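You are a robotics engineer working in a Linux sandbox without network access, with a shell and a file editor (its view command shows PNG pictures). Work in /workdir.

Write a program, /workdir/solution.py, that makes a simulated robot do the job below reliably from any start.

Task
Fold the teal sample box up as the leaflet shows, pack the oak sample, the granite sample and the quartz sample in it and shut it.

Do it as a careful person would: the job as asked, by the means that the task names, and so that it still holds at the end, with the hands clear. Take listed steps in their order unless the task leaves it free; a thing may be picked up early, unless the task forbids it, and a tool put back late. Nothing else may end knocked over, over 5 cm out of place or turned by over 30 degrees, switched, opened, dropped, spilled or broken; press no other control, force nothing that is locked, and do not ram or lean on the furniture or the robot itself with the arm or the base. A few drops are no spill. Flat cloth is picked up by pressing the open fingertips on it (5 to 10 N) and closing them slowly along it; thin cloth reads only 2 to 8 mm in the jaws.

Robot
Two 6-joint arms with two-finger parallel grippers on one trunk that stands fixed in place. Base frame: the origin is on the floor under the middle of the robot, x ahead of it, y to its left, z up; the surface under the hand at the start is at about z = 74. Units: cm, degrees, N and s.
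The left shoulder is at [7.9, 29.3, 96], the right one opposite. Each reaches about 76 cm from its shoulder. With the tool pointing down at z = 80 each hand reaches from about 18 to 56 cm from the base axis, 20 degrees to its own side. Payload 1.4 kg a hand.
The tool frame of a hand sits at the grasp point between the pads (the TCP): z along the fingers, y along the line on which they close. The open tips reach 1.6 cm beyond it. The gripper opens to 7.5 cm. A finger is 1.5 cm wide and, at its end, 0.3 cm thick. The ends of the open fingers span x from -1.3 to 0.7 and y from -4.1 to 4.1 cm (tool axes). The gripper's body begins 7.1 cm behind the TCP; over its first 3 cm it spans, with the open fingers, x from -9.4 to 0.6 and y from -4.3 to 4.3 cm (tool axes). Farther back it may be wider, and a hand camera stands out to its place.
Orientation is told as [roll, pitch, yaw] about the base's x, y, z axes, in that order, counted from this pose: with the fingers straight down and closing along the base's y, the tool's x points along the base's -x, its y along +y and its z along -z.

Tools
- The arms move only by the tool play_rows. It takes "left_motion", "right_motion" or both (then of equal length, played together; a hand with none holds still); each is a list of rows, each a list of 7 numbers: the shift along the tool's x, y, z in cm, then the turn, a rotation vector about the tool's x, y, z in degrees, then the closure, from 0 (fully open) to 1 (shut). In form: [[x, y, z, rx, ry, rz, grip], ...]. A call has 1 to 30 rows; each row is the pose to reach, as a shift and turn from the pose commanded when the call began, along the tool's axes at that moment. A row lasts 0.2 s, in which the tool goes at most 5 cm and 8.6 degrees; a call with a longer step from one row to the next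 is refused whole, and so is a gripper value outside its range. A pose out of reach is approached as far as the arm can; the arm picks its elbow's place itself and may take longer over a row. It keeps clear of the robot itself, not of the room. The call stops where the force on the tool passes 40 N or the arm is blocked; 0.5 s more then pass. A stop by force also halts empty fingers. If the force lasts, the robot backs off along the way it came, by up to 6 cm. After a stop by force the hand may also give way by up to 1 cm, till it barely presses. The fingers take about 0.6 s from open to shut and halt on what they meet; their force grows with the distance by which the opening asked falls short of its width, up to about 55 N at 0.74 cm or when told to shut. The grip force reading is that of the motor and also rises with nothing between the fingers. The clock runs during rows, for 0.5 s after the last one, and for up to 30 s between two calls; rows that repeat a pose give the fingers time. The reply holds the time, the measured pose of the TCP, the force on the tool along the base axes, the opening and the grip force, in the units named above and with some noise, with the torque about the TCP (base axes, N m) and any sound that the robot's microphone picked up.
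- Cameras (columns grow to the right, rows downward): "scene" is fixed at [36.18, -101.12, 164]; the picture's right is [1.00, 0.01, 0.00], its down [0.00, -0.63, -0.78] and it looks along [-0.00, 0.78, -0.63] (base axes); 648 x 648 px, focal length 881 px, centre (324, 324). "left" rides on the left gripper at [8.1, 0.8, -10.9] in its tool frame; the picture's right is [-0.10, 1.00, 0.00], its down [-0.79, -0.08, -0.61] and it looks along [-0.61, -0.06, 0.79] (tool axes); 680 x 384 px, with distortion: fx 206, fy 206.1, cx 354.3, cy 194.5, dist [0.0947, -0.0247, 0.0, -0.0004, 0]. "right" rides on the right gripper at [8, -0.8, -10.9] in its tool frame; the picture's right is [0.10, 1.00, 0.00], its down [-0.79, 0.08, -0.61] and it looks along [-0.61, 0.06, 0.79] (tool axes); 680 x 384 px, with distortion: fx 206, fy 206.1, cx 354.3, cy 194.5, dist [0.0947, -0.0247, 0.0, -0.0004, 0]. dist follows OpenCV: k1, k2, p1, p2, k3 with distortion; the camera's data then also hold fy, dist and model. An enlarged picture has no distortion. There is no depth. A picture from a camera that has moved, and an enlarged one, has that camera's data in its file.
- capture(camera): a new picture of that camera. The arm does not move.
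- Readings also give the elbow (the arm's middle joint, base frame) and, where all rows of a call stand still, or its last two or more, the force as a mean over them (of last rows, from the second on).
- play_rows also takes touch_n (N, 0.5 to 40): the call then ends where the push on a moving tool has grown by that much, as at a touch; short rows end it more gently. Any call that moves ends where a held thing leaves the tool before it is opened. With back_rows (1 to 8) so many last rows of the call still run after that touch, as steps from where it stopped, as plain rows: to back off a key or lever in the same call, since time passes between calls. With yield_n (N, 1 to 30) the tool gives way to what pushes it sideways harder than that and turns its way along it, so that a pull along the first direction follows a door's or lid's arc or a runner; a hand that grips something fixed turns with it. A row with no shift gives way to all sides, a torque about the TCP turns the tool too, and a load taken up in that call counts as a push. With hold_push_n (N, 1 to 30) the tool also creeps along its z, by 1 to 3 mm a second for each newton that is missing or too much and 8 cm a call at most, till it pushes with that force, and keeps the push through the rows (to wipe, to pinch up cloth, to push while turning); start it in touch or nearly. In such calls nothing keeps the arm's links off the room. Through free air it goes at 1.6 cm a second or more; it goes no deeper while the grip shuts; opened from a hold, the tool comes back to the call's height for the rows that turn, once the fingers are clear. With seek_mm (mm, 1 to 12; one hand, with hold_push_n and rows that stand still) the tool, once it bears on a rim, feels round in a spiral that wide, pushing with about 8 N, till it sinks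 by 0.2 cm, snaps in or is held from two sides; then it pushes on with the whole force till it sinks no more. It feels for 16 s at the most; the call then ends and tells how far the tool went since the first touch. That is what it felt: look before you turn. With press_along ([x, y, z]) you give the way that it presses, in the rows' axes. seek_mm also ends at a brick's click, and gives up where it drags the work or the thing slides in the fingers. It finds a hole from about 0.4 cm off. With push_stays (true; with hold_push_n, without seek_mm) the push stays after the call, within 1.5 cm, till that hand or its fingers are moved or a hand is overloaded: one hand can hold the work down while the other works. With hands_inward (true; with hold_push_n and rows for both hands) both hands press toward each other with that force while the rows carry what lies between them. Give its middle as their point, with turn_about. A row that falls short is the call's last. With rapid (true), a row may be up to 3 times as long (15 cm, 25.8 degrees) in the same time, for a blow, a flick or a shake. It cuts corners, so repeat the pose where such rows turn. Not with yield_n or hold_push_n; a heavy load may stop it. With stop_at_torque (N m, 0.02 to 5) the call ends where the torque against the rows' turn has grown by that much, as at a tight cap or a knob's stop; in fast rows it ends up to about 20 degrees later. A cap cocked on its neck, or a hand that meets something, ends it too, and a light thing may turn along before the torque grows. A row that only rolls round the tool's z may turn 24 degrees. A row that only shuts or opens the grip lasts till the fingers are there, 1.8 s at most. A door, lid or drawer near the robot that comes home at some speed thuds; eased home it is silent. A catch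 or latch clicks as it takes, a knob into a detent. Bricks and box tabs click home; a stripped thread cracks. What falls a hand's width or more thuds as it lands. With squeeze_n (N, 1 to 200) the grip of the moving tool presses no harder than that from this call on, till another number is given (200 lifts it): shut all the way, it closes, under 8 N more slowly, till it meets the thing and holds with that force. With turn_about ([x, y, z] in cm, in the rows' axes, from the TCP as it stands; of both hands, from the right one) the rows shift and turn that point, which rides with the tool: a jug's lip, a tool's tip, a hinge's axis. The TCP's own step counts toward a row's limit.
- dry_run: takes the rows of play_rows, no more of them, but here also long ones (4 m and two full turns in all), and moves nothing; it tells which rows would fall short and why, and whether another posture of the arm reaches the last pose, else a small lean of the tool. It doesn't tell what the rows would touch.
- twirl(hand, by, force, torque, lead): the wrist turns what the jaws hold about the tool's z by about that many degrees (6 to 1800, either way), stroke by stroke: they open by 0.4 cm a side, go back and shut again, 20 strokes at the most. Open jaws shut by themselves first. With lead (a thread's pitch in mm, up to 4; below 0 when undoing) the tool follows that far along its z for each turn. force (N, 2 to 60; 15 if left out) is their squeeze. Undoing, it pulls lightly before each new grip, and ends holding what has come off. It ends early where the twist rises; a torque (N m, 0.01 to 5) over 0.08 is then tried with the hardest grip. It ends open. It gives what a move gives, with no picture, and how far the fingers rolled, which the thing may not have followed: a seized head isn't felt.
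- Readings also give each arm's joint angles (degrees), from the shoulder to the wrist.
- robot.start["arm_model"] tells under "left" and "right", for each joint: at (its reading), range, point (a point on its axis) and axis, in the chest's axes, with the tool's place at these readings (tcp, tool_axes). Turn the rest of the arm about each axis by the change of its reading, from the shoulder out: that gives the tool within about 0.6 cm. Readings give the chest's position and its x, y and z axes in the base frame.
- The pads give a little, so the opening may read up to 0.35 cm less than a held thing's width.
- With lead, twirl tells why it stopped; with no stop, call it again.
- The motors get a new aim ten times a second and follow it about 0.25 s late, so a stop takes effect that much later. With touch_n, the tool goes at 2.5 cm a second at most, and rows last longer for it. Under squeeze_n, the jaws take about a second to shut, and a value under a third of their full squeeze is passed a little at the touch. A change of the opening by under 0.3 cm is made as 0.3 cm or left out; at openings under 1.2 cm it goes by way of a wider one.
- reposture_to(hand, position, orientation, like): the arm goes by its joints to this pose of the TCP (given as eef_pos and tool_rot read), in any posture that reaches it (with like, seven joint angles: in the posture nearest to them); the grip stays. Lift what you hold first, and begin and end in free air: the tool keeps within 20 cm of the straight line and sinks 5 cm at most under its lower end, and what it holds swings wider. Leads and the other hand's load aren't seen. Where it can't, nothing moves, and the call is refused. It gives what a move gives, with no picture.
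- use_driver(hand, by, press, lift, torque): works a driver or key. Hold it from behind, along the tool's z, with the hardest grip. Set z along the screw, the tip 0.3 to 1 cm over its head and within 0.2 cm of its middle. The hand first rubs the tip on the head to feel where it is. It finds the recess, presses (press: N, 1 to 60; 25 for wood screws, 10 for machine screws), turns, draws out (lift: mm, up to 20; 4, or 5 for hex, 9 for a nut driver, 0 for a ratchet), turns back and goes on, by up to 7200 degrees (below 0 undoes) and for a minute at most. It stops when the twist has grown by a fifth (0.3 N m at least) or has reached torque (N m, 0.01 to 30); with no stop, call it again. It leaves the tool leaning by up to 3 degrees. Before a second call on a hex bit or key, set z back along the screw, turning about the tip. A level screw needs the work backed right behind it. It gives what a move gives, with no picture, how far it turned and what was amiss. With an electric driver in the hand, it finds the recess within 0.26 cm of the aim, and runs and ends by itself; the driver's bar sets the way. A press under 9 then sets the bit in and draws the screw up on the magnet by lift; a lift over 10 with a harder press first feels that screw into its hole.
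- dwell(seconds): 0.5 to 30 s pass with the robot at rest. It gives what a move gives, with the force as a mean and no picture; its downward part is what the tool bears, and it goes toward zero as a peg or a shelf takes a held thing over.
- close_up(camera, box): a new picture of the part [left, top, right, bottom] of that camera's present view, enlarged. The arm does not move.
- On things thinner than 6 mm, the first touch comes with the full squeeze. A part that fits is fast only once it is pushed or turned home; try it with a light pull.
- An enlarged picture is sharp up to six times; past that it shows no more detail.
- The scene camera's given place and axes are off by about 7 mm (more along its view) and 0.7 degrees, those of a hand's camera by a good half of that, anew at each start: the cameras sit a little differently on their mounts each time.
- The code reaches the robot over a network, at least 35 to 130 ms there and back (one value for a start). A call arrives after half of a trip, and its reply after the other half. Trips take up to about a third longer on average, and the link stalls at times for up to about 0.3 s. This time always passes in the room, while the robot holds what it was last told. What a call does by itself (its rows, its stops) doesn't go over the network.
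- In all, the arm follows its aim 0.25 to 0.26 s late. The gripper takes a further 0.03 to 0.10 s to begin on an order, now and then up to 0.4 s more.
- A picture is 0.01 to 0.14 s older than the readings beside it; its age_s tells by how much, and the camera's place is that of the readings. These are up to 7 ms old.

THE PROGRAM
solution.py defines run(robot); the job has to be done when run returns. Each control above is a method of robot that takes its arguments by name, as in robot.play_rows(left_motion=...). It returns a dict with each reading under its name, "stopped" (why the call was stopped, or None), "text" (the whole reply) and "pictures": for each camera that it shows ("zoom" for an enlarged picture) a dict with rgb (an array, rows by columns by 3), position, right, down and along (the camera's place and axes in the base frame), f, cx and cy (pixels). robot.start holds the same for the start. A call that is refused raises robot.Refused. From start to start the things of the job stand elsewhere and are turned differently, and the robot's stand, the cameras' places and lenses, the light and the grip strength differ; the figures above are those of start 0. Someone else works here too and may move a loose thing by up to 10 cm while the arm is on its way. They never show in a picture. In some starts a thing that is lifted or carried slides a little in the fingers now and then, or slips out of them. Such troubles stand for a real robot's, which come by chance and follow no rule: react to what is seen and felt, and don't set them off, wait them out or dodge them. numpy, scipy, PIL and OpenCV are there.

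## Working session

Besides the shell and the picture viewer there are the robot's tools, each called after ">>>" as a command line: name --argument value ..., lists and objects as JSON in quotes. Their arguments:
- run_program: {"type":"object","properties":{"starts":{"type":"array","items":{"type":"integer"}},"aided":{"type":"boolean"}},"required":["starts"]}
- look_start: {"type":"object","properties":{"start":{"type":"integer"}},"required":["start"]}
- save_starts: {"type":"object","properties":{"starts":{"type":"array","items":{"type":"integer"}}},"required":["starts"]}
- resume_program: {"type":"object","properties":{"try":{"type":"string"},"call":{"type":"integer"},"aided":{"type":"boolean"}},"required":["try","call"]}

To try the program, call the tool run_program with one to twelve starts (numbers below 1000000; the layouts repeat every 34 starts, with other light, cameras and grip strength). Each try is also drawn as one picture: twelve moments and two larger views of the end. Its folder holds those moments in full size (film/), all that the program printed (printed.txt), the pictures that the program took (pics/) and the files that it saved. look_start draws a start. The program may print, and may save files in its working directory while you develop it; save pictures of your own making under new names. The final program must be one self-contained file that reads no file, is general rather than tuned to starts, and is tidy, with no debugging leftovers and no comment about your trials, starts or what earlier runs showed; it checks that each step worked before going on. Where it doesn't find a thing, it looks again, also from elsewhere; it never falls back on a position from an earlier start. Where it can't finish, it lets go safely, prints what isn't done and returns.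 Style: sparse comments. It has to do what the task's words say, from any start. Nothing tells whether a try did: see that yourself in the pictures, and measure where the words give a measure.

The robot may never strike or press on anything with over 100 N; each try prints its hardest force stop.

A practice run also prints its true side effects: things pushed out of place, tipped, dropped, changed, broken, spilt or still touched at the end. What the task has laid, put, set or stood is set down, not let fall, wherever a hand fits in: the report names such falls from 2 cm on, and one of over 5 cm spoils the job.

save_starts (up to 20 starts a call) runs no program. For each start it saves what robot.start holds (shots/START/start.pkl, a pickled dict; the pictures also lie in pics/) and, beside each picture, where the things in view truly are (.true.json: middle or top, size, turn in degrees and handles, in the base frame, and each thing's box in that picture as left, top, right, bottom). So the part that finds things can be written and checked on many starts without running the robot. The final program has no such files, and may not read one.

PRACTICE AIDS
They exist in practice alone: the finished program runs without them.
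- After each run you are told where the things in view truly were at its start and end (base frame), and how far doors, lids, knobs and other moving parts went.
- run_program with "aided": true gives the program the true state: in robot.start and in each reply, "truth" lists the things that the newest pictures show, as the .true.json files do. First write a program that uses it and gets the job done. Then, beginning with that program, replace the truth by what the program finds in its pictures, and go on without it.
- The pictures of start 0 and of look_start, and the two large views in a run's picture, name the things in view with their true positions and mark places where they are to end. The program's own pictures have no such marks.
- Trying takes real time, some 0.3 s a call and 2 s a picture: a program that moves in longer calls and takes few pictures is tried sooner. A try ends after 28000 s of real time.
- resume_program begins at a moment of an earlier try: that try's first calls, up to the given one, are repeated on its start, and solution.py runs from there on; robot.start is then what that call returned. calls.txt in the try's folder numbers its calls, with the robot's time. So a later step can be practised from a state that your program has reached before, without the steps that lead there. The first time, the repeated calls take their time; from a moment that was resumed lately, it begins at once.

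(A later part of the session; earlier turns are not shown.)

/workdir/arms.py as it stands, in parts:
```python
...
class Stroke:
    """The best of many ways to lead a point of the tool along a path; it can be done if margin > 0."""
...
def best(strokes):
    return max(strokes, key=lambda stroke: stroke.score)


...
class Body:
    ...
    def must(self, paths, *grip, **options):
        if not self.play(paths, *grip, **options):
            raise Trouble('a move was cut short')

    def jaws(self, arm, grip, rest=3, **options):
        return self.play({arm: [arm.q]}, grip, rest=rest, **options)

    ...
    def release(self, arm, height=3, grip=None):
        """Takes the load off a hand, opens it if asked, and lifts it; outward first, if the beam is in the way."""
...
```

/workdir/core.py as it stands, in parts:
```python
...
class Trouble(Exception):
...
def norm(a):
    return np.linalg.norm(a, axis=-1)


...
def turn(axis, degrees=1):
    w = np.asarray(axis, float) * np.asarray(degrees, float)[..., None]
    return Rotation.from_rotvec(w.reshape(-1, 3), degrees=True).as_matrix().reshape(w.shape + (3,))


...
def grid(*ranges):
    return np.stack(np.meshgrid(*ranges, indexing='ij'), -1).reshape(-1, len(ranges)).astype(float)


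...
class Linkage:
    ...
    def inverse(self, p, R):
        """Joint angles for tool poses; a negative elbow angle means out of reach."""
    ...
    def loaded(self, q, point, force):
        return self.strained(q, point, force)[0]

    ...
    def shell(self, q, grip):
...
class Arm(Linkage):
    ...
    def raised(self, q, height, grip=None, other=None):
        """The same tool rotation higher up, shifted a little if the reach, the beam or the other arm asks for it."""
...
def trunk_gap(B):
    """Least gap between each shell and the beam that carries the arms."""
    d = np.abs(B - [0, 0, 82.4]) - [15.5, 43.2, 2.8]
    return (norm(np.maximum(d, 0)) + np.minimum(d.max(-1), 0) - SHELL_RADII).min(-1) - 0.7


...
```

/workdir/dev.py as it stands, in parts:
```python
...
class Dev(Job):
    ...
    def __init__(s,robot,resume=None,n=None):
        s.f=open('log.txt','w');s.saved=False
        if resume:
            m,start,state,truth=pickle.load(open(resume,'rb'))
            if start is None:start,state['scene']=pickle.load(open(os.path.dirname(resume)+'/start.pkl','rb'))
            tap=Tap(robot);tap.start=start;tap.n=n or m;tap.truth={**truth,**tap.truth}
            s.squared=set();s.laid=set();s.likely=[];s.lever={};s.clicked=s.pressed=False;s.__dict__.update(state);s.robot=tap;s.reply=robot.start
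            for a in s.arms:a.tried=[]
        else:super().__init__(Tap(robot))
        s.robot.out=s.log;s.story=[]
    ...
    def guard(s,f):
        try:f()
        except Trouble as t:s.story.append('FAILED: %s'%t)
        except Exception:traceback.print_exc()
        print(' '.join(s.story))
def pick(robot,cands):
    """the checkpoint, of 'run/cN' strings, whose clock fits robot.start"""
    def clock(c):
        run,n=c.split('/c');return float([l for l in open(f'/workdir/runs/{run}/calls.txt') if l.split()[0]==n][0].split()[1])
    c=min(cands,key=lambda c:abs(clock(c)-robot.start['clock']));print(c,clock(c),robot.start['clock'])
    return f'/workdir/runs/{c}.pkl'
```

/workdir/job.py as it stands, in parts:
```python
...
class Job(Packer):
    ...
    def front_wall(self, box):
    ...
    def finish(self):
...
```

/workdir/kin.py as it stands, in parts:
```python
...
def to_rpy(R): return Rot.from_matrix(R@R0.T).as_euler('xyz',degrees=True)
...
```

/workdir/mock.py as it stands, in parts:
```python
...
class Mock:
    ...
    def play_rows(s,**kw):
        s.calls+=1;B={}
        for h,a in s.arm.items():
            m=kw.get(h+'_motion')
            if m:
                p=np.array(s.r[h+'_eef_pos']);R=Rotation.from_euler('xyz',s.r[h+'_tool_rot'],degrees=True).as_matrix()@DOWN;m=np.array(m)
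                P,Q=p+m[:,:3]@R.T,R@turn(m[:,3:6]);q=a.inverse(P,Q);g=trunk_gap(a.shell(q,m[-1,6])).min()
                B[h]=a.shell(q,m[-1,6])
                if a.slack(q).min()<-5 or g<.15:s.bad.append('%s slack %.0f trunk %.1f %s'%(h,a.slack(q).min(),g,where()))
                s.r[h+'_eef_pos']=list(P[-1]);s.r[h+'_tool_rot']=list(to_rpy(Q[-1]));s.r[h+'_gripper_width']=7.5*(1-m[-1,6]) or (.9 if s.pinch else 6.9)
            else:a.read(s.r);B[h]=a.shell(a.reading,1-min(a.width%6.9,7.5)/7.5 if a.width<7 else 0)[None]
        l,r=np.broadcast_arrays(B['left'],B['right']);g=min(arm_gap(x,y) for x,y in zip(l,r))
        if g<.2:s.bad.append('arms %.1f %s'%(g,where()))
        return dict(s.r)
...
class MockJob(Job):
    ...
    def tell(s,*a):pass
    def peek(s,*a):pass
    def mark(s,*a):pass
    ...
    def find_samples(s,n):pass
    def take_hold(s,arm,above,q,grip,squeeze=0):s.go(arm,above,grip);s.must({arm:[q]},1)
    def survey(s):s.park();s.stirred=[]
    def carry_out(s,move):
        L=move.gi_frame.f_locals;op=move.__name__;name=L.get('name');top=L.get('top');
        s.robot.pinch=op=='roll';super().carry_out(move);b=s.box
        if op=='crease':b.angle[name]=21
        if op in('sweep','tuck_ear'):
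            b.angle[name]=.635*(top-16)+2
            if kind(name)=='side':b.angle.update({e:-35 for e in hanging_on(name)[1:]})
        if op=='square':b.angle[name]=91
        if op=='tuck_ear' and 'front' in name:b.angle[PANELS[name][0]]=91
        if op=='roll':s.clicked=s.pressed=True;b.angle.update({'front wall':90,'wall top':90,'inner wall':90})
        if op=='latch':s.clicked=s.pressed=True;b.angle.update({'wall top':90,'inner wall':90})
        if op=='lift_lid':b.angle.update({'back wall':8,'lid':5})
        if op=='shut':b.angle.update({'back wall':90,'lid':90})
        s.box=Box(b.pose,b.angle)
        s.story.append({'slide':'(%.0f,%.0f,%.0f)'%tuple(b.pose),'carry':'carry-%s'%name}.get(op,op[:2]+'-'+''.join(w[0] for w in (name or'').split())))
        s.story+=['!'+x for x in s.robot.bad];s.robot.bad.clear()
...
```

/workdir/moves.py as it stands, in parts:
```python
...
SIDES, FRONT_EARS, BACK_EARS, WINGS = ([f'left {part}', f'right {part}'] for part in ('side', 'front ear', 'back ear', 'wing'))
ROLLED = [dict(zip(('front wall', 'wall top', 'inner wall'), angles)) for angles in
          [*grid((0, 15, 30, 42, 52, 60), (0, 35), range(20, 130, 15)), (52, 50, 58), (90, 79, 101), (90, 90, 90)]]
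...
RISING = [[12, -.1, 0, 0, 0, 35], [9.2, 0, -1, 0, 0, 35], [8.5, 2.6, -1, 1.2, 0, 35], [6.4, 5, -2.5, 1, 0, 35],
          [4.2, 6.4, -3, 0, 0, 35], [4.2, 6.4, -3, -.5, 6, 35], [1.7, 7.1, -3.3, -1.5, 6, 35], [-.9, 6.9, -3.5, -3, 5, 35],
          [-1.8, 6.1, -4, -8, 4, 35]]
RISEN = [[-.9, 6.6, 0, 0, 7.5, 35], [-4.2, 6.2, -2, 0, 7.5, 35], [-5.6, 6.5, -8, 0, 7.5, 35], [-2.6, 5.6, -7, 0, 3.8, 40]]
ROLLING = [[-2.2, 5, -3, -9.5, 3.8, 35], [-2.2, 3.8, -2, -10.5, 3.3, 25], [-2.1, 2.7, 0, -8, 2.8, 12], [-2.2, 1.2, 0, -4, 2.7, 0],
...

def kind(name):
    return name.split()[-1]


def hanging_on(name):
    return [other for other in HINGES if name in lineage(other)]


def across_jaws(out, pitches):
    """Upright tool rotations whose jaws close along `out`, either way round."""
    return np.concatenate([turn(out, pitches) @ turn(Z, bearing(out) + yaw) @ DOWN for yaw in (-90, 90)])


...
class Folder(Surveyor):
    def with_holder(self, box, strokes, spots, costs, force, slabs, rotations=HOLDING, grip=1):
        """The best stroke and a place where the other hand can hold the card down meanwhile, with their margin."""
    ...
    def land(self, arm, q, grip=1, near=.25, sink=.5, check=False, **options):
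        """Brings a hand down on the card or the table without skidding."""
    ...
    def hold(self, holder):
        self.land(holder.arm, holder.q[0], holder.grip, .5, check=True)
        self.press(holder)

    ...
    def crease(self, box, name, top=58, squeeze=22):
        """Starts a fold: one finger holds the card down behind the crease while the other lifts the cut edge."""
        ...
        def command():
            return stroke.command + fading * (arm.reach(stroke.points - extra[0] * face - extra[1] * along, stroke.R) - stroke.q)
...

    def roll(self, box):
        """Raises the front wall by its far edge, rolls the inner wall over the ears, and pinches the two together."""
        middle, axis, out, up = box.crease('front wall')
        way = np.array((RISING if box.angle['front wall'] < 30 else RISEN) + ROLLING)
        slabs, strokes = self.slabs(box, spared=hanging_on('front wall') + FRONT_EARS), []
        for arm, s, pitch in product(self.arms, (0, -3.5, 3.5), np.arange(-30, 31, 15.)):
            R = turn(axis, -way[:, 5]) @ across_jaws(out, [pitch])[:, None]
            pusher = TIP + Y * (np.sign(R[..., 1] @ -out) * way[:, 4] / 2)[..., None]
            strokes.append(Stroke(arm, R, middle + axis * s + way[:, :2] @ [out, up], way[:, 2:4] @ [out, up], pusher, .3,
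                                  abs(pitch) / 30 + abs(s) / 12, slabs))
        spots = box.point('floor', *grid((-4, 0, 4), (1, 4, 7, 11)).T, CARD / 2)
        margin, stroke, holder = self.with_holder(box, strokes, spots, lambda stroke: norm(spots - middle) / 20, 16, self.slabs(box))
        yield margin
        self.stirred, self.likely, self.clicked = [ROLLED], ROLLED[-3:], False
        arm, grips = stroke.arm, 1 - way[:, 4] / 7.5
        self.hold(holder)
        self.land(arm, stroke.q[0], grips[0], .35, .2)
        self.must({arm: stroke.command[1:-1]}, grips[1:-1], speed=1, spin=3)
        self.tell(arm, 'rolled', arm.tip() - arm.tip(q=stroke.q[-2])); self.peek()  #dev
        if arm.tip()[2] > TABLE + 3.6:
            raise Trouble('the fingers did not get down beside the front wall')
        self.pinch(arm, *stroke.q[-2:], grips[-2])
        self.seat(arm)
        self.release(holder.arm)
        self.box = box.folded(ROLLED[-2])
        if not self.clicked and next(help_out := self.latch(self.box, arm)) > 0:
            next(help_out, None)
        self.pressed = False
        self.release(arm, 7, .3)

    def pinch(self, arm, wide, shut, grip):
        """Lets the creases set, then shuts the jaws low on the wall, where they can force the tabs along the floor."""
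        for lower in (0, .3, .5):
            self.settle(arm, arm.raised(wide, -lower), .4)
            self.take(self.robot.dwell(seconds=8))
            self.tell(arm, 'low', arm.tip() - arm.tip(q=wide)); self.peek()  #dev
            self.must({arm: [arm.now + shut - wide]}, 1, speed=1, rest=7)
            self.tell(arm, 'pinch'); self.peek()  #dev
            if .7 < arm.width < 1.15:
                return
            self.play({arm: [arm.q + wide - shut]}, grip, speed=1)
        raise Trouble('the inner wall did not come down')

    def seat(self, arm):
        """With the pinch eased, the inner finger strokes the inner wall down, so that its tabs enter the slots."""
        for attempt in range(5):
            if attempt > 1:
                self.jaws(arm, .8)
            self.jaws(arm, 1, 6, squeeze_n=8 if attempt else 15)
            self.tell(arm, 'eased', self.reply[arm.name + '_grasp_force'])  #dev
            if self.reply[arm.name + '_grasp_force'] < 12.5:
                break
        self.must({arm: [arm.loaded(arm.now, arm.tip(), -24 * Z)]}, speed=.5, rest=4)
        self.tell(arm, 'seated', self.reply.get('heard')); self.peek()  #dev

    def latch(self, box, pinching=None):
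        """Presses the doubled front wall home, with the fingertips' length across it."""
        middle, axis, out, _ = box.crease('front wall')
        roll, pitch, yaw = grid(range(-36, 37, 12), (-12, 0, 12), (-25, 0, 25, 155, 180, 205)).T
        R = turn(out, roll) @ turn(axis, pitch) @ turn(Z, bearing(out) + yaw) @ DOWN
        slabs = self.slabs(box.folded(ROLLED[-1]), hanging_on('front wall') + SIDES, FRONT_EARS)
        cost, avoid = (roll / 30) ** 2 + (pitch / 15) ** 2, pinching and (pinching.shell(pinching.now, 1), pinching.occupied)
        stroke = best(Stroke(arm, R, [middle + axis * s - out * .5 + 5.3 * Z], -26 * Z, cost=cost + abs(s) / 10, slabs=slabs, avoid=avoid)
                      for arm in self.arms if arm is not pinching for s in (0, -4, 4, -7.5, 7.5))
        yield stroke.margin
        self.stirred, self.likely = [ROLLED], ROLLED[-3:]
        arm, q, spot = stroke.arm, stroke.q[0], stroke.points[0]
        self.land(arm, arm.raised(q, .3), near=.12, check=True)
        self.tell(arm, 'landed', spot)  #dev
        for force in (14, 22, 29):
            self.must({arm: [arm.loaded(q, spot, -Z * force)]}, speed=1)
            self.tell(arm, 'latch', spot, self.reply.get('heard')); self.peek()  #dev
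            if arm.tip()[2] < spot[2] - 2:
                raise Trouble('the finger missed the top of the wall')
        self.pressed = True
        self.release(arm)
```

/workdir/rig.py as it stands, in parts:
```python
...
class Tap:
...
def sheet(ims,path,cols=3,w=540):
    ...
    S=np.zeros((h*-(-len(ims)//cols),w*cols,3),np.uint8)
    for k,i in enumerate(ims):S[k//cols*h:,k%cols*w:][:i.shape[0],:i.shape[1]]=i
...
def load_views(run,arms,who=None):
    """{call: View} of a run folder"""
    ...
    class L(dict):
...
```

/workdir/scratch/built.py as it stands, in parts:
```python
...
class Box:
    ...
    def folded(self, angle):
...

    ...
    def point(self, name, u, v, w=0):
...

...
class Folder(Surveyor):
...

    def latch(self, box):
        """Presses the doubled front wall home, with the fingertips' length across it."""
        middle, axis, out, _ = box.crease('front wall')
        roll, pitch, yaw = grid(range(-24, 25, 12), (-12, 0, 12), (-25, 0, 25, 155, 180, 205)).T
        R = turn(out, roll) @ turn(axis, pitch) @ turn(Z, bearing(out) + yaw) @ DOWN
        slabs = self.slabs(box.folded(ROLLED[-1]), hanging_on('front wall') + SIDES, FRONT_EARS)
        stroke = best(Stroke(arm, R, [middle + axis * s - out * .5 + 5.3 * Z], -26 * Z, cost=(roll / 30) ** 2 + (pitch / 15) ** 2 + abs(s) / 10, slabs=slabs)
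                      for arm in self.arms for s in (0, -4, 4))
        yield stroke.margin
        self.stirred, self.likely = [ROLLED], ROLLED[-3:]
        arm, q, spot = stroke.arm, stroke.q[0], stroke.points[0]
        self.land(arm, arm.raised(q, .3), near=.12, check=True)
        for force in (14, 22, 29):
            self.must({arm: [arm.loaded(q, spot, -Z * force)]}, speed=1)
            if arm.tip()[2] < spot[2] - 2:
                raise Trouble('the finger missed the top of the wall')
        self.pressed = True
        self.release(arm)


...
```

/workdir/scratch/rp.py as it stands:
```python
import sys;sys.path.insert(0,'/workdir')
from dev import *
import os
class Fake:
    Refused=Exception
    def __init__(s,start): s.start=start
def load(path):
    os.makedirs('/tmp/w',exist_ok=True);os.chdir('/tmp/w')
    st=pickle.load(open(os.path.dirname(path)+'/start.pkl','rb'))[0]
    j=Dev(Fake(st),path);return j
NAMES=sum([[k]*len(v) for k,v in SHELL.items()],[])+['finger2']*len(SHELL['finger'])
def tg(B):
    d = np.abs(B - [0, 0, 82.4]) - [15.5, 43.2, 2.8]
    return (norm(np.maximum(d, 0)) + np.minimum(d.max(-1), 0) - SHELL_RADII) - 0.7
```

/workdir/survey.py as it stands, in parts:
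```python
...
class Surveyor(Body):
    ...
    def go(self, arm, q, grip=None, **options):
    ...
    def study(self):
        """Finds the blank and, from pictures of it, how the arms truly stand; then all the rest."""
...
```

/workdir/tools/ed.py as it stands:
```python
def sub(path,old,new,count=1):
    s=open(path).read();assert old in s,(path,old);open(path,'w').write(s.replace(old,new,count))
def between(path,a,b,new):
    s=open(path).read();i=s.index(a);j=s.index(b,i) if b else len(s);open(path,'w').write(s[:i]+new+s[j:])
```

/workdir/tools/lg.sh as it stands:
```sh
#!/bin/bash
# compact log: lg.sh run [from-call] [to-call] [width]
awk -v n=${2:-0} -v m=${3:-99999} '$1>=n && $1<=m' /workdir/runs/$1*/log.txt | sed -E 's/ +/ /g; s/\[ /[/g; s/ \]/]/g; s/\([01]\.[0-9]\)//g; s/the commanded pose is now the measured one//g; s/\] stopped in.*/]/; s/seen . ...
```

```bash
cd /workdir; python - <<'EOF'
import sys;sys.path.insert(0,'tools')
from ed import sub,between
sub('moves.py',"    def latch(self, box, pinching=None):\n","    def latch(self, box):\n")
sub('moves.py',"""        cost, avoid = (roll / 30) ** 2 + (pitch / 15) ** 2, pinching and (pinching.shell(pinching.now, 1), pinching.occupied)
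        stroke = best(Stroke(arm, R, [middle + axis * s - out * .5 + 5.3 * Z], -26 * Z, cost=cost + abs(s) / 10, slabs=slabs, avoid=avoid)
                      for arm in self.arms if arm is not pinching for s in (0, -4, 4, -7.5, 7.5))
""","""        cost = (roll / 30) ** 2 + (pitch / 15) ** 2
        stroke = best(Stroke(arm, R, [middle + axis * s - out * .5 + 5.3 * Z], -26 * Z, cost=cost + abs(s) / 10, slabs=slabs)
                      for arm in self.arms for s in (0, -4, 4))
""")
sub('moves.py',"grid(range(-36, 37, 12), (-12, 0, 12)","grid(range(-24, 25, 12), (-12, 0, 12)")
between('moves.py',"          [-1.8, 6.1, -4, -8, 4, 35]]\nRISEN","\n\ndef kind","""          [-1.8, 6.1, -4, -8, 4, 35], [-2.2, 5, -3, -9.5, 3.8, 35], [-2.2, 3.8, -2, -10.5, 3.3, 25]]
RISEN = [[-.9, 6.6, 0, 0, 7.5, 35], [-4.2, 6.2, -2, 0, 7.5, 35], [-5.6, 6.5, -11, 0, 7.5, 35], [-2.6, 5.6, -11, 0, 3.8, 40],
         [-2.2, 5, -10, -8, 3.6, 35], [-2.2, 3.8, -7, -10.5, 3.1, 25]]
ROLLING = [[-2.1, 2.7, 0, -8, 2.8, 12], [-2.2, 1.2, 0, -4, 2.7, 0], [-.32, 1.2, 0, 0, 0, 0]]
PALM = np.array([-9.4, 0, -7.1])
""")
between('moves.py',"    def roll(self, box):","    def pinch(",'''    def roll(self, box):
        """Raises the front wall by its far edge, rolls the inner wall over the ears, and pinches the two together.
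        A wall that has sprung open again is also pressed down with the palm during the pinch."""
        middle, axis, out, up = box.crease('front wall')
        risen = box.angle['front wall'] > 30
        way = np.array(RISEN + ROLLING + [[-.32, 5.3, 0, -26, 0, 0]] if risen else RISING + ROLLING)
        slabs, strokes, wide = self.slabs(box, spared=hanging_on('front wall') + FRONT_EARS), [], len(way) - 2 - risen
        for arm, s, pitch in product(self.arms, (0, -3.5, 3.5), np.arange(-30, 31, 15.)):
            R = turn(axis, -way[:, 5]) @ across_jaws(out, [pitch])[:, None]
            pusher = TIP + Y * (np.sign(R[..., 1] @ -out) * way[:, 4] / 2)[..., None]
            points = middle + axis * s + way[:, :2] @ [out, up] + 0 * pusher
            if risen:
                upright = across_jaws(out, [0])
                R[:, -1], pusher[:, -1], points[:, -1] = upright @ turn(Y, 28), PALM, points[:, -1] - axis * s - 6.5 * upright[..., 0]
            strokes.append(Stroke(arm, R, points, way[:, 2:4] @ [out, up], pusher, .3, abs(pitch) / 30 + abs(s) / 12, slabs))
        spots = box.point('floor', *grid((-4, 0, 4), (1, 4, 7, 11)).T, CARD / 2)
        margin, stroke, holder = self.with_holder(box, strokes, spots, lambda stroke: norm(spots - middle) / 20, 16 + 5 * risen, self.slabs(box))
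        yield margin
        self.stirred, self.likely, self.clicked, self.pressed = [ROLLED], ROLLED[-3:], False, False
        arm, grips = stroke.arm, 1 - way[:, 4] / 7.5
        self.hold(holder)
        self.land(arm, stroke.q[0], grips[0], .35, .2)
        if self.slow:  #dev
            for i in range(1, wide + 1): self.must({arm: stroke.command[i:i + 1]}, grips[i:i + 1], speed=1, spin=3, rest=0); self.tell(arm, 'way', i, (arm.tip() - arm.tip(q=stroke.q[i])) @ np.c_[out, up, axis]); self.peek()  #dev
        if not self.slow: self.must({arm: stroke.command[1:wide + 1]}, grips[1:wide + 1], speed=1, spin=3)
        self.tell(arm, 'rolled', arm.tip() - arm.tip(q=stroke.q[wide])); self.peek()  #dev
        if arm.tip()[2] > TABLE + 3.6:
            raise Trouble('the fingers did not get down beside the front wall')
        self.pinch(arm, *stroke.q[wide:wide + 2], grips[wide])
        self.ease(arm)
        self.must({arm: [arm.loaded(arm.now, arm.tip(), -24 * Z)]}, speed=.5, rest=4)
        self.tell(arm, 'seated', self.reply.get('heard')); self.peek()  #dev
        if risen and not self.clicked:
            self.must({arm: [arm.now, arm.raised(stroke.q[-1], .6)]}, speed=1, spin=4)
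            self.tell(arm, 'pitched', arm.tip(PALM) - stroke.points[-1]); self.peek()  #dev
            self.must({arm: stroke.command[-1:]}, speed=.7, rest=8)
            self.tell(arm, 'palm', arm.tip(PALM) - stroke.points[-1]); self.peek()  #dev
        self.release(arm, 7, .3)
        self.release(holder.arm)

''')
between('moves.py',"    def seat(self, arm):","    def latch(",'''    def ease(self, arm):
        """Only under a light pinch can the inner wall slide down, so that its tabs enter the slots."""
        for attempt in range(5):
            if attempt > 1:
                self.jaws(arm, .8)
            self.jaws(arm, 1, 6, squeeze_n=8 if attempt else 15)
            self.tell(arm, 'eased', self.reply[arm.name + '_grasp_force'])  #dev
            if self.reply[arm.name + '_grasp_force'] < 12.5:
                return

''')
sub('dev.py',"s.clicked=s.pressed=False;","s.clicked=s.pressed=False;s.holder=None;")
# mock: width when shut depends on the move
sub('mock.py',"or (.9 if s.pinch else 6.9)","or s.pinch")
sub('mock.py',"s.robot.pinch=op=='roll';","s.robot.pinch={'roll':.9,'crease':6.9,'carry':4.5}.get(op,0);")
sub('mock.py',"q=a.inverse(P,Q);g=trunk_gap(a.shell(q,m[-1,6])).min()\n                B[h]=a.shell(q,m[-1,6])","q=a.inverse(P,Q);B[h]=a.shell(q,1-s.r[h+'_gripper_width']/7.5);g=trunk_gap(B[h]).min()")
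sub('mock.py',"1-min(a.width%6.9,7.5)/7.5 if a.width<7 else 0","1-a.width/7.5")
sub('mock.py',"s.go(arm,above,grip);s.must({arm:[q]},1)","s.go(arm,above,grip);s.must({arm:[q]});s.jaws(arm,1)")
EOF
cat > scratch/b3.py <<'EOF'
from rp import *
for run,c in (('094_start132',402),('094_start132',440),('094_start132',586),('094_start112',392),('094_start119',571)):
    j=load(f'/workdir/runs/{run}/c{c}.pkl')
    for box in (j.box,j.box.folded({'front wall':52,'wall top':30,'inner wall':84}))[c!=402:]:
        g=j.roll(box);mg=next(g);L=g.gi_frame.f_locals;st,h=L['stroke'],L['holder']
        m,axis,out,up=j.box.crease('front wall')
        print(run,j.box.pose,'%.1f'%mg,*([st.arm.name,'s',((st.points[0]-m)@axis).round(1),to_rpy(st.R[-2]).round(0),to_rpy(st.R[-1]).round(0),(st.arm.tip(q=st.q[-1])-m)@np.c_[out,up,axis],st.q[-1]] if st else []))
EOF
cd scratch; python b3.py; cd ..; timeout 300 python mock.py 31 16 | cut -c1-600
```

```text
094_start132 [40.6  2.5 -8.6] 0.9 right s 0.0 [  0. -15.  -9.] [  0. -15.  -9.] [-0.3  1.2 -0. ] [35.4 43.  82.4 43.7 10.3 42.9]
094_start132 [40.6  2.5 -8.6] 1.5 right s 0.0 [ 0.  0. -9.] [-0. 28. -9.] [-0.3  2.   5.9] [ 29.4  68.9  42.4  91.4 -16.8  34.6]
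094_start132 [40.5  2.5 -8.6] 1.6 right s 0.0 [ 0.  0. -9.] [ 0. 28. -9.] [-0.3  2.   5.9] [ 29.5  68.7  42.8  91.2 -16.8  34.7]
094_start132 [38.8  2.2 17.1] -1.0
094_start112 [ 41.7   0.5 193.4] 2.1 left s -0.0 [-0.  0. 13.] [ 0. 28. 13.] [-0.3  2.  -5.9] [-26.8  61.6  55.9  84.5  17.6 -36.7]
094_start119 [ 36.5   9.5 164.5] 2.1 left s -0.0 [ -0.  -0. -15.] [ -0.  28. -15.] [-0.3  2.  -5.9] [-21.1  58.5  63.7  85.7   2.7  -5. ]
31 ok 15s cr-rs cr-ls sw-rs sw-ls (38,-3,0) tu-lfe tu-rfe cr-iw ro- tu-rbe tu-lbe cr-lw sw-lw cr-rw sw-rw cr-f sw-f carry-oak carry-granite carry-quartz li- sh-
16 ok 33s cr-rs sw-rs cr-ls sw-ls (38,-3,0) tu-lfe tu-rfe cr-iw ro- tu-lbe (38,0,2) tu-rbe cr-lw sw-lw cr-rw (34,-8,-3) sw-rw cr-f sw-f carry-oak carry-granite carry-quartz li- sh-
```

```bash
cd /workdir; python - <<'EOF'
import sys;sys.path.insert(0,'tools')
from ed import sub,between
sub('moves.py',"- 6.5 * upright[..., 0]","- 8 * upright[..., 0]")
sub('moves.py',"""            self.must({arm: [arm.now, arm.raised(stroke.q[-1], .6)]}, speed=1, spin=4)
""","""            self.must({arm: [arm.now, arm.raised(stroke.q[-1], .6)]}, .82, speed=1, spin=4)
            self.ease(arm)
""")
EOF
cat tools/devsol.py
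cat > solution.py <<'EOF'
import sys;sys.path.insert(0,'/workdir')
from dev import *
def run(robot):
    if robot.start['clock']<1:
        j=Dev(robot);j.guard(lambda:(j.study(),j.mark('study'),j.finish()));return
    p=pick(robot,['094_start132/c402','094_start132/c440']);j=Dev(robot,p)
    if '402' in p:
        j.slow=1
        def f():
            m=j.roll(j.box);next(m);j.carry_out(m)
        j.guard(f)
    else:
        def f():
            for _ in range(3):
                m=j.front_wall(j.box)
                if not m:return
                m=m[0](j.box)
                if next(m)<0:return
                j.carry_out(m)
        j.guard(f)
EOF
timeout 500 python mock.py 17 30 | cut -c1-600
```

```text
import sys;sys.path.insert(0,'/workdir')
from dev import *
def run(robot):
    j=Dev(robot);j.guard(lambda:(j.study(),j.mark('study'),j.finish()))
17 ok 196s cr-ls sw-ls carry-oak (34,9,166) cr-rs (37,14,161) (39,18,158) sw-rs tu-lfe (36,9,165) tu-rfe cr-iw ro- (34,3,170) tu-lbe (38,9,162) tu-rbe (32,11,176) cr-lw (34,11,168) sw-lw (35,14,183) cr-rw sw-rw cr-f sw-f carry-oak carry-granite carry-quartz li- sh-
30 ok 53s cr-ls sw-ls cr-rs carry-granite (39,0,22) sw-rs tu-rfe (40,0,-15) tu-lfe cr-iw ro- tu-lbe (36,-3,-5) tu-rbe cr-rw sw-rw (35,-11,-26) cr-lw sw-lw cr-f sw-f carry-oak carry-granite trouble: the finger slid off the quartz sample dr-q trouble: the finger slid off the quartz sample dr-q carry-quartz li- sh-
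```

>>> resume_program --try "094_start132" --call 402 --aided true

```text
start 132: the program ran to its end; ended at 700 s after 62 calls; force stops 0; side effects: none; picture: runs/095_start132/film.png
truly, at the start (base frame, cm): teal sample box middle [50.4, 7.5, 74.1], turned 14.0 degrees; oak sample middle [38.5, 47.4, 75.0], turned -53.0 degrees; teal sample box inside top [50.4, 7.7, 74.3], turned 14.0 degrees; granite sample middle [36.9, -26.4, 75.0], turned -96.0 degrees; quartz sample middle [66.6, -29.9, 75.0], turned -113.0 degrees; teal sample box left back ear middle [36.1, 14.8, 74.1], turned to 0.0 degrees (shut 90.0, open 0.0); teal sample box left lid wing middle [34.6, 25.3, 74.1], turned to 0.0 degrees (shut 90.0, open 0.0); teal sample box left side middle [38.7, 4.6, 74.1], turned to 0.0 degrees (shut 90.0, open 0.0); teal sample box back wall middle [47.8, 17.8, 74.1], turned to -0.0 degrees (shut 90.0, open 0.0); teal sample box lid middle [45.4, 27.6, 74.1], turned to 0.0 degrees (shut 90.0, open 0.0); teal sample box left front ear middle [41.3, -5.8, 74.1], turned to -0.0 degrees (shut 90.0, open 0.0); teal sample box lid flap middle [43.0, 37.0, 74.1], turned to 0.0 degrees (shut 90.0, open 0.0); teal sample box right lid wing middle [56.1, 30.6, 74.1], turned to 0.0 degrees (shut 90.0, open 0.0); teal sample box right back ear middle [59.6, 20.7, 74.1], turned to 0.0 degrees (shut 90.0, open 0.0); teal sample box front wall middle [53.0, -2.8, 74.1], turned to -0.0 degrees (shut 90.0, open 0.0); teal sample box wall top middle [53.7, -5.5, 74.1], turned to -0.0 degrees (shut 90.0, open 0.0)
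truly, at the end (base frame, cm): teal sample box middle [40.8, 2.4, 74.2], turned -9.0 degrees; oak sample middle [38.5, 47.4, 75.0], turned -53.0 degrees; teal sample box inside top [40.8, 2.5, 74.3], turned -9.0 degrees; granite sample middle [36.5, -47.9, 75.0], turned 91.0 degrees; quartz sample middle [66.6, -29.9, 75.0], turned -113.0 degrees; teal sample box left lid wing middle [33.2, 24.9, 74.2], turned to 0.0 degrees (shut 90.0, open 0.0); teal sample box left back ear middle [31.9, 14.3, 76.6], turned to -23.2 degrees (shut 90.0, open 0.0); teal sample box lid middle [44.1, 22.8, 74.2], turned to -0.0 degrees (shut 90.0, open 0.0); teal sample box lid flap middle [45.6, 32.4, 74.2], turned to 0.0 degrees (shut 90.0, open 0.0); teal sample box wall top middle [39.0, -8.7, 78.4], turned to 30.4 degrees (shut 90.0, open 0.0); teal sample box back wall middle [42.5, 12.9, 74.2], turned to 0.0 degrees (shut 90.0, open 0.0); teal sample box inner wall middle [39.4, -6.4, 79.3], turned to 83.9 degrees (shut 90.0, open 0.0); teal sample box front wall middle [39.3, -7.2, 76.1], turned to 52.3 degrees (shut 90.0, open 0.0); teal sample box left side middle [31.3, 3.9, 76.6], turned to 91.8 degrees (shut 90.0, open 0.0); teal sample box left front ear middle [33.0, -4.3, 76.5], turned to 89.3 degrees (shut 90.0, open 0.0); teal sample box right lid wing middle [55.1, 21.4, 74.2], turned to 0.1 degrees (shut 90.0, open 0.0)
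truly, parts that move: teal sample box left back ear turns from 90 (shut) to 0 (open) degrees: 0 at the start, -78.7 to 0 on the way, -23.2 at the end; teal sample box left lid wing turns from 90 (shut) to 0 (open) degrees: 0 at the start, 0 to 0 on the way, 0 at the end; teal sample box left side turns from 90 (shut) to 0 (open) degrees: 0 at the start, 0 to 161 on the way, 91.8 at the end; teal sample box back wall turns from 90 (shut) to 0 (open) degrees: -0 at the start, -0.4 to 0.3 on the way, 0 at the end; teal sample box lid turns from 90 (shut) to 0 (open) degrees: 0 at the start, -0.1 to 0.2 on the way, -0 at the end; teal sample box left front ear turns from 90 (shut) to 0 (open) degrees: -0 at the start, -78.8 to 172 on the way, 89.3 at the end; teal sample box lid flap turns from 90 (shut) to 0 (open) degrees: 0 at the start, 0 to 0 on the way, 0 at the end; teal sample box right lid wing turns from 90 (shut) to 0 (open) degrees: 0 at the start, 0 to 0.1 on the way, 0.1 at the end
094_start132/c402 624.6 624.6
ro-
```

>>> resume_program --try "094_start132" --call 440 --aided true

```text
start 132: the program ran to its end; ended at 837 s after 86 calls; force stops 0; side effects: none; picture: runs/096_start132/film.png
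truly, at the start (base frame, cm): teal sample box middle [50.4, 7.5, 74.1], turned 14.0 degrees; oak sample middle [38.5, 47.4, 75.0], turned -53.0 degrees; teal sample box inside top [50.4, 7.7, 74.3], turned 14.0 degrees; granite sample middle [36.9, -26.4, 75.0], turned -96.0 degrees; quartz sample middle [66.6, -29.9, 75.0], turned -113.0 degrees; teal sample box left back ear middle [36.1, 14.8, 74.1], turned to 0.0 degrees (shut 90.0, open 0.0); teal sample box left lid wing middle [34.6, 25.3, 74.1], turned to 0.0 degrees (shut 90.0, open 0.0); teal sample box left side middle [38.7, 4.6, 74.1], turned to 0.0 degrees (shut 90.0, open 0.0); teal sample box back wall middle [47.8, 17.8, 74.1], turned to -0.0 degrees (shut 90.0, open 0.0); teal sample box lid middle [45.4, 27.6, 74.1], turned to 0.0 degrees (shut 90.0, open 0.0); teal sample box left front ear middle [41.3, -5.8, 74.1], turned to -0.0 degrees (shut 90.0, open 0.0); teal sample box lid flap middle [43.0, 37.0, 74.1], turned to 0.0 degrees (shut 90.0, open 0.0); teal sample box right lid wing middle [56.1, 30.6, 74.1], turned to 0.0 degrees (shut 90.0, open 0.0); teal sample box right back ear middle [59.6, 20.7, 74.1], turned to 0.0 degrees (shut 90.0, open 0.0); teal sample box front wall middle [53.0, -2.8, 74.1], turned to -0.0 degrees (shut 90.0, open 0.0); teal sample box wall top middle [53.7, -5.5, 74.1], turned to -0.0 degrees (shut 90.0, open 0.0)
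truly, at the end (base frame, cm): teal sample box middle [41.1, 4.0, 74.2], turned -9.0 degrees; oak sample middle [38.5, 47.4, 75.0], turned -53.0 degrees; teal sample box inside top [41.2, 4.2, 74.3], turned -9.0 degrees; granite sample middle [36.5, -47.9, 75.0], turned 91.0 degrees; quartz sample middle [66.6, -29.9, 75.0], turned -113.0 degrees; teal sample box left lid wing middle [33.6, 26.6, 74.2], turned to 0.0 degrees (shut 90.0, open 0.0); teal sample box left back ear middle [32.3, 16.0, 76.6], turned to -23.3 degrees (shut 90.0, open 0.0); teal sample box lid middle [44.5, 24.5, 74.2], turned to -0.0 degrees (shut 90.0, open 0.0); teal sample box lid flap middle [46.1, 34.0, 74.2], turned to 0.0 degrees (shut 90.0, open 0.0); teal sample box back wall middle [42.9, 14.5, 74.2], turned to 0.0 degrees (shut 90.0, open 0.0); teal sample box wall top middle [39.3, -7.0, 78.4], turned to 33.6 degrees (shut 90.0, open 0.0); teal sample box left side middle [31.7, 5.6, 76.6], turned to 91.8 degrees (shut 90.0, open 0.0); teal sample box inner wall middle [39.7, -4.7, 79.2], turned to 83.5 degrees (shut 90.0, open 0.0); teal sample box front wall middle [39.6, -5.5, 76.1], turned to 52.3 degrees (shut 90.0, open 0.0); teal sample box left front ear middle [33.3, -2.6, 76.5], turned to 89.6 degrees (shut 90.0, open 0.0); teal sample box right lid wing middle [55.5, 23.0, 74.2], turned to 0.1 degrees (shut 90.0, open 0.0)
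truly, parts that move: teal sample box left back ear turns from 90 (shut) to 0 (open) degrees: 0 at the start, -23.3 to 0 on the way, -23.3 at the end; teal sample box left lid wing turns from 90 (shut) to 0 (open) degrees: 0 at the start, 0 to 0 on the way, 0 at the end; teal sample box left side turns from 90 (shut) to 0 (open) degrees: 0 at the start, 0 to 91.9 on the way, 91.8 at the end; teal sample box back wall turns from 90 (shut) to 0 (open) degrees: -0 at the start, -0 to -0 on the way, 0 at the end; teal sample box lid turns from 90 (shut) to 0 (open) degrees: 0 at the start, 0 to 0 on the way, -0 at the end; teal sample box left front ear turns from 90 (shut) to 0 (open) degrees: -0 at the start, -0 to 91.1 on the way, 89.6 at the end; teal sample box lid flap turns from 90 (shut) to 0 (open) degrees: 0 at the start, 0 to 0 on the way, 0 at the end; teal sample box right lid wing turns from 90 (shut) to 0 (open) degrees: 0 at the start, 0 to 0.1 on the way, 0.1 at the end
094_start132/c440 690.2 690.2
ro- ro-
```

```bash
cd /workdir; for r in 095 096; do bash tools/lg.sh $r 0 9999 200 | sed -E 's/ls [0-9]+ rs [0-9]+ //; s/lbe -?[0-9]+ rbe -?[0-9]+//' | awk '/^[0-9]+ TRUE/{sub(/^[0-9]+ TRUE/,"");print p,"|",$0;p="";next}{if(p)print p;p=$0}END{print p}'; done
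```

```text
410 hold l tip [41.2 6.6 74.] rpy [-7. 12. 29.] F [-1.6 -0.6 13.1] w 0.00 [41.2 6.4 74.3]
416 way r tip [37.6 -15. 74.3] rpy [36. -12. -17.] F [-1.8 -3.7 1.7] w 0.00 1 [0.4 0.2 0.3] |  [40.8 2.4 -9.] lfe 90 rfe 93  iw 21
418 way r tip [37.8 -14.3 76.3] rpy [36. -12. -17.] F [-0.2 -0.9 -1.4] w 0.00 2 [0.4 -0.5 0.3] |  [40.8 2.4 -9.] lfe 90 rfe 93  fw 6 wt 4 iw 28
420 way r tip [38.2 -12.3 78.6] rpy [36. -12. -17.] F [-1.7 -3.2 -0.1] w 0.00 3 [0.4 -0.6 0.2] |  [40.8 2.4 -9.] lfe 90 rfe 93  fw 14 wt 10 iw 44
422 way r tip [38.5 -10.3 79.9] rpy [35. -12. -17.] F [-1.2 -4.6 1.] w 0.00 4 [0.6 -0.6 0.2] |  [40.8 2.4 -9.] lfe 90 rfe 93  fw 25 wt 14 iw 56
424 way r tip [38.6 -11.5 79.7] rpy [37. -13. -17.] F [-0.6 -2. 1.3] w 5.96 5 [-0.7 0.8 -0.1] |  [40.8 2.4 -9.] lfe 90 rfe 93  fw 46 wt 9 iw 44
426 way r tip [38.8 -9.5 80.] rpy [37. -13. -17.] F [-1.2 -3.3 1.4] w 5.96 6 [-0.2 0.5 -0.] |  [40.8 2.4 -9.] lfe 90 rfe 93  fw 60 wt 10 iw 47
428 way r tip [39.3 -6.4 80.2] rpy [37. -13. -17.] F [-0.5 -2.4 3.] w 4.96 7 [-0.3 0.5 -0.1] |  [40.8 2.4 -9.] lfe 90 rfe 93  fw 80 wt 10 iw 47
430 way r tip [39.6 -4.8 79.5] rpy [37. -13. -17.] F [-0.8 -1.2 7.1] w 4.00 8 [-0.6 0.4 -0.1] |  [40.8 2.4 -9.] lfe 90 rfe 93  fw 90 wt 12 iw 53
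432 way r tip [39.5 -4.7 78.1] rpy [36. -13. -17.] F [0.2 -0.6 4.4] w 3.74 9 [-0.2 -0. -0.] |  [40.8 2.4 -9.] lfe 90 rfe 93  fw 88 wt 13 iw 90
434 way r tip [39.1 -5. 76.5] rpy [25. -13. -15.] F [1.2 0.8 5.1] w 3.47 10 [0.2 -0.7 0.3] |  [40.8 2.4 -9.] lfe 90 rfe 90  fw 87 wt 12 iw 127
436 way r tip [39.1 -4.9 76.] rpy [13. -14. -12.] F [0.1 -0.1 3.8] w 2.92 11 [0.1 -0.6 0.3] |  [40.8 2.4 -9.] lfe 90 rfe 90  fw 90 wt 10 iw 138
438 way r tip [39.2 -4.4 75.6] rpy [2. -14. -9.] F [-1.6 -0.5 3.2] w 2.66 12 [-0.3 0.2 0.4] |  [40.8 2.4 -9.] lfe 90 rfe 90  fw 90 wt 11 iw 140
439 rolled r tip [39.2 -4.4 75.6] rpy [2. -14. -9.] F [-1.6 -0.5 3.2] w 2.66 [-0.3 0.4 0.2] |  [40.8 2.4 -9.] lfe 90 rfe 90  fw 90 wt 11 iw 140
442 low r tip [39.3 -4.5 75.5] rpy [0. -14. -9.] F [-1.6 -0.1 4.1] w 2.66 [-0.1 0.2 0.2] |  [40.8 2.4 -9.] lfe 90 rfe 90  fw 90 wt 11 iw 140
444 pinch r tip [39.2 -5.3 75.6] rpy [-1. -14. -9.] F [0.2 -0.3 1.2] w 0.84 |  [40.8 2.4 -9.] lfe 90 rfe 90  fw 91 wt 54 iw 124
446 eased r tip [39.2 -5.3 75.6] rpy [-1. -14. -9.] F [0.6 0.2 0.8] w 0.82 40.0
447 eased r tip [39.2 -5.3 75.6] rpy [-1. -14. -9.] F [0.6 1. 0.2] w 0.82 40.1
449 eased r tip [39.2 -5.2 75.5] rpy [-0. -14. -9.] F [-0.1 -0.6 1.3] w 1.11 7.9
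450 seated r tip [38.8 -5.5 74.2] rpy [-1. -14. -8.] F [0.7 0.2 17.8] w 0.97 None |  [40.8 2.4 -9.] lfe 90 rfe 90  fw 91 wt 56 iw 122
464 seen TRUE [40.8 2.4 -9.] lfe 89 rfe 89  fw 52 wt 30 iw 84
448 hold l tip [41.2 6.7 73.8] rpy [-0. 14. 60.] F [0.2 -0.7 19.8] w 0.00 [41.1 6.4 74.3]
454 rolled r tip [39.5 -4.4 75.1] rpy [1. -0. -8.] F [-1.4 -0.4 1.7] w 2.66 [0.1 0.3 -0.2] |  [40.9 3.1 -9.] lfe 90 rfe 90  fw 90 wt 44 iw 120
457 low r tip [39.5 -4.5 75.1] rpy [1. -0. -9.] F [-1. 0.2 1.2] w 2.66 [0.1 0.3 -0.2] |  [40.9 3.1 -9.] lfe 90 rfe 90  fw 90 wt 44 iw 120
459 pinch r tip [39.6 -4.6 75.1] rpy [1. -1. -9.] F [3.4 4.1 0.8] w 0.83 |  [40.9 3.1 -9.] lfe 90 rfe 90  fw 91 wt 56 iw 123
461 eased r tip [39.6 -4.6 75.1] rpy [1. -1. -9.] F [1.5 2.3 -0.1] w 0.87 18.8
462 eased r tip [39.6 -4.6 75.1] rpy [1. -1. -9.] F [1. 1.7 0.3] w 0.93 8.1
463 seated r tip [39.5 -4.7 74.] rpy [0. -1. -9.] F [0.3 0.6 19.9] w 0.93 None |  [40.9 3.1 -9.] lfe 90 rfe 90  fw 90 wt 59 iw 120
466 eased r tip [37.2 -4.1 76.] rpy [2. 22. -8.] F [1.8 -0.2 -2.1] w 1.02 10.5
466 pitched r tip [37.2 -4.1 76.] rpy [2. 22. -8.] F [1.8 -0.2 -2.1] w 1.02 [1.8 0.4 1.] |  [40.9 3.1 -10.] lfe 90 rfe 90  fw 91 wt 53 iw 123
468 palm r tip [36.6 -4.3 75.5] rpy [2. 25. -8.] F [3.6 -0.1 24.3] w 1.01 [1.3 0.1 -0.] |  [40.9 3.1 -10.] lfe 90 rfe 90  fw 90 wt 56 iw 121
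482 seen TRUE [40.9 3.1 -10.] lfe 90 rfe 89  fw 52 wt 33 iw 84
490 hold l tip [41.1 7.5 73.8] rpy [-7. 12. 59.] F [0.9 -0.8 19.3] w 0.00 [41.3 7.1 74.3]
496 rolled r tip [39.6 -3.6 75.1] rpy [2. -1. -9.] F [-1. 0.3 1.2] w 2.71 [0.2 0.4 -0.3] |  [41.2 4.1 -9.] lfe 90 rfe 90  fw 90 wt 45 iw 120
500 low r tip [39.7 -3.8 75.1] rpy [0. -0. -9.] F [0.4 1.5 1.] w 2.71 [0.2 0.2 -0.2] |  [41.2 4.1 -9.] lfe 90 rfe 90  fw 90 wt 45 iw 120
502 pinch r tip [39.8 -3.7 75.1] rpy [1. -0. -9.] F [3.2 4.5 0.6] w 0.83 |  [41.2 4.1 -9.] lfe 90 rfe 90  fw 91 wt 56 iw 123
504 eased r tip [39.8 -3.7 75.1] rpy [1. -0. -9.] F [0.6 2.7 -0.9] w 0.87 18.2
505 eased r tip [39.8 -3.7 75.1] rpy [1. -0. -9.] F [-0.1 2.1 -0.5] w 0.93 8.9
506 seated r tip [39.7 -3.8 74.] rpy [0. -1. -9.] F [-0.9 0.5 19.6] w 0.93 None |  [41.2 4.1 -9.] lfe 90 rfe 90  fw 90 wt 60 iw 120
509 eased r tip [37.3 -3.2 76.1] rpy [3. 22. -8.] F [1. 0.5 -0.] w 0.99 14.1
510 eased r tip [37.3 -3.2 76.1] rpy [3. 22. -8.] F [2.4 1.1 -0.] w 1.01 9.9
510 pitched r tip [37.3 -3.2 76.1] rpy [3. 22. -8.] F [2.4 1.1 -0.] w 1.01 [1.8 0.5 1.1] |  [41.1 4. -9.] lfe 90 rfe 90  fw 90 wt 54 iw 122
512 palm r tip [36.7 -3.3 75.6] rpy [4. 25. -8.] F [5.7 -0.2 24.6] w 1.08 [1.4 0.1 -0.] |  [41.1 4. -9.] lfe 90 rfe 90  fw 90 wt 58 iw 120
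526 seen TRUE [41.1 4. -9.] lfe 90 rfe 89  fw 52 wt 34 iw 84
```

```bash
cd /workdir; for r in 077 076; do bash tools/lg.sh $r 0 9999 220 | sed -E 's/lbe -?[0-9]+ rbe -?[0-9]+//' | awk '/^[0-9]+ TRUE/{sub(/^[0-9]+ TRUE/,"");print p,"|",$0;p="";next}{if(p)print p;p=$0}END{print p}' | head -22; done
```

```text
222 hold r tip [44. -8.6 74.] rpy [12. 7. -29.] F [0.1 0.8 14.7] w 0.00 [43.9 -8.3 74.3]
229 4 tip 4.9 5.5 F -4.8 -0.1 w 0.0 TRUE [43.8 -7.8 176.] fw 31 wt 12 iw 45
231 5 tip 3.5 6.9 F -1.6 -0.8 w 6.0 TRUE [43.8 -7.8 176.] fw 53 wt 7 iw 33
233 6 tip 1.6 7.3 F -2.6 -1.1 w 6.0 TRUE [43.8 -7.8 176.] fw 67 wt 8 iw 34
235 7 tip -1.0 6.9 F -2.6 -1.5 w 5.0 TRUE [43.8 -7.8 176.] fw 90 wt 7 iw 32
237 8 tip -1.4 6.1 F -5.0 -8.5 w 4.0 TRUE [43.8 -7.8 176.] fw 91 wt 15 iw 45
239 9 tip -1.9 5.0 F -2.8 -8.6 w 4.0 TRUE [43.8 -7.8 176.] fw 91 wt 48 iw 47
241 10 tip -2.4 2.7 F 0.9 -4.8 w 3.3 TRUE [43.8 -7.8 176.] fw 88 wt 92 iw 46
243 11 tip -1.9 0.9 F 1.3 -2.9 w 2.8 TRUE [43.8 -7.8 176.] fw 89 wt 97 iw 62
245 12 tip -2.2 0.8 F -0.4 -1.4 w 2.5 TRUE [43.8 -7.8 176.] fw 89 wt 97 iw 62
245 rolled l tip [43.5 0. 74.9] rpy [-1. -13. -4.] F [-1.9 0.6 1.4] w 2.51 [-1. -0. -0.8] |  [43.8 -7.8 176.] fw 89 wt 97 iw 62
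247 pinch l tip [43.5 0.6 75.] rpy [-0. -12. -4.] F [2. -2.4 -0.6] w 0.84 |  [43.9 -7.9 176.] fw 90 wt 69 iw 112
249 eased l tip [43.5 0.6 75.] rpy [-0. -12. -4.] F [0.1 -1. -1.8] w 0.87 18.6 |  [43.9 -7.9 176.] fw 90 wt 69 iw 111
251 eased l tip [43.5 0.6 75.] rpy [-0. -12. -4.] F [-0.2 -0.9 -1.9] w 0.91 6.9 |  [43.9 -7.9 176.] fw 90 wt 69 iw 111
253 seating l tip [43.3 0.7 74.8] rpy [-0. -12. -4.] F [-0.2 -0.3 9.] w 0.91 8.3 None |  [43.9 -7.9 176.] fw 90 wt 77 iw 104
255 !! ['heard: click, click'] None [1.6, 0.0, 15.0] [-0.4, 0.1, 16.1]
255 seating l tip [43.2 0.8 74.] rpy [0. -12. -4.] F [0.7 -1.1 14.9] w 0.91 8.2 click, click |  [43.9 -7.9 176.] fw 90 wt 81 iw 100
257 seating l tip [43.2 1. 73.9] rpy [0. -12. -4.] F [0.1 -0.5 22.4] w 0.91 8.6 None |  [43.9 -7.9 176.] fw 90 wt 81 iw 100
 |  [43.9 -7.9 176.] fw 90 wt 80 iw 99

222 hold r tip [43.8 -8.7 74.] rpy [12. 7. -29.] F [0. -0. 13.8] w 0.00 [43.9 -8.3 74.3]
229 4 tip 5.2 6.3 F -3.0 1.2 w 0.0 TRUE [43.8 -7.8 176.] fw 36 wt 9 iw 36
231 5 tip 4.4 7.6 F -1.0 0.2 w 6.0 TRUE [43.8 -7.8 176.] fw 48 wt 7 iw 32
233 6 tip 2.2 8.2 F -2.5 -1.2 w 6.0 TRUE [43.8 -7.8 176.] fw 59 wt 9 iw 37
235 7 tip -1.3 8.1 F -1.9 -1.7 w 6.0 TRUE [43.8 -7.8 176.] fw 83 wt 9 iw 37
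237 8 tip -3.0 7.0 F -2.4 -4.5 w 6.0 TRUE [43.8 -7.8 176.] fw 91 wt 14 iw 48
239 9 tip -3.5 5.4 F -3.3 -4.5 w 4.8 TRUE [43.8 -7.8 176.] fw 91 wt 34 iw 57
241 10 tip -3.8 4.2 F -2.2 -4.8 w 4.5 TRUE [43.8 -7.8 176.] fw 90 wt 48 iw 60
243 11 tip -3.3 2.4 F -0.6 -3.6 w 3.7 TRUE [43.8 -7.8 176.] fw 87 wt 66 iw 71
245 12 tip -2.3 1.6 F -0.3 -2.9 w 2.6 TRUE [43.8 -7.8 176.] fw 88 wt 72 iw 84
245 rolled l tip [44.2 -0.1 75.7] rpy [-1. -15. -4.] F [-1.7 0.4 2.9] w 2.58 [-0.3 -0.2 -0.1] |  [43.8 -7.8 176.] fw 88 wt 72 iw 84
247 pinch l tip [44.3 0.6 75.7] rpy [-0. -14. -4.] F [1.5 -0.6 1.] w 0.84 |  [43.9 -7.8 176.] fw 90 wt 68 iw 112
249 eased l tip [44.3 0.6 75.7] rpy [-0. -14. -4.] F [1. -1. 0.9] w 0.87 19.0 |  [43.9 -7.8 176.] fw 90 wt 68 iw 112
251 eased l tip [44.3 0.5 75.7] rpy [-0. -14. -4.] F [0.3 -0.4 0.6] w 0.91 6.9 |  [43.9 -7.8 176.] fw 90 wt 68 iw 112
253 seating l tip [44.2 0.6 75.6] rpy [0. -14. -4.] F [0.2 -0.2 9.6] w 0.91 7.8 None |  [43.9 -7.8 176.] fw 90 wt 68 iw 112
255 seating l tip [43.9 0.8 74.1] rpy [1. -13. -4.] F [0.9 -1. 10.9] w 0.91 8.3 None |  [43.9 -7.8 176.] fw 90 wt 70 iw 110
257 seating l tip [43.7 1. 73.9] rpy [1. -13. -4.] F [1.1 -1.4 19.9] w 0.91 8.1 None |  [43.8 -7.8 176.] fw 90 wt 70 iw 110
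 |  [43.9 -7.8 176.] fw 52 wt 38 iw 65
```

```bash
cd /workdir/scratch; python - <<'EOF'
from rp import *
j=load(f'/workdir/runs/094_start132/study.pkl');V=load_views(f'/workdir/runs/095_start132',j.arms)
print([(s[0],s[1]) for s in V.shots][:16])
ns=[s[0] for s in V.shots if s[1] is None and 420<s[0]<437]
sheet([V[n].rgb[150:,:] for n in ns[1:7]],'/workdir/scratch/o.png',3,540)
EOF
```

```text
[(405, 'left'), (406, None), (417, None), (419, None), (421, None), (423, None), (425, None), (427, None), (429, None), (431, None), (433, None), (435, None), (437, None), (439, None), (440, None), (443, None)]
```

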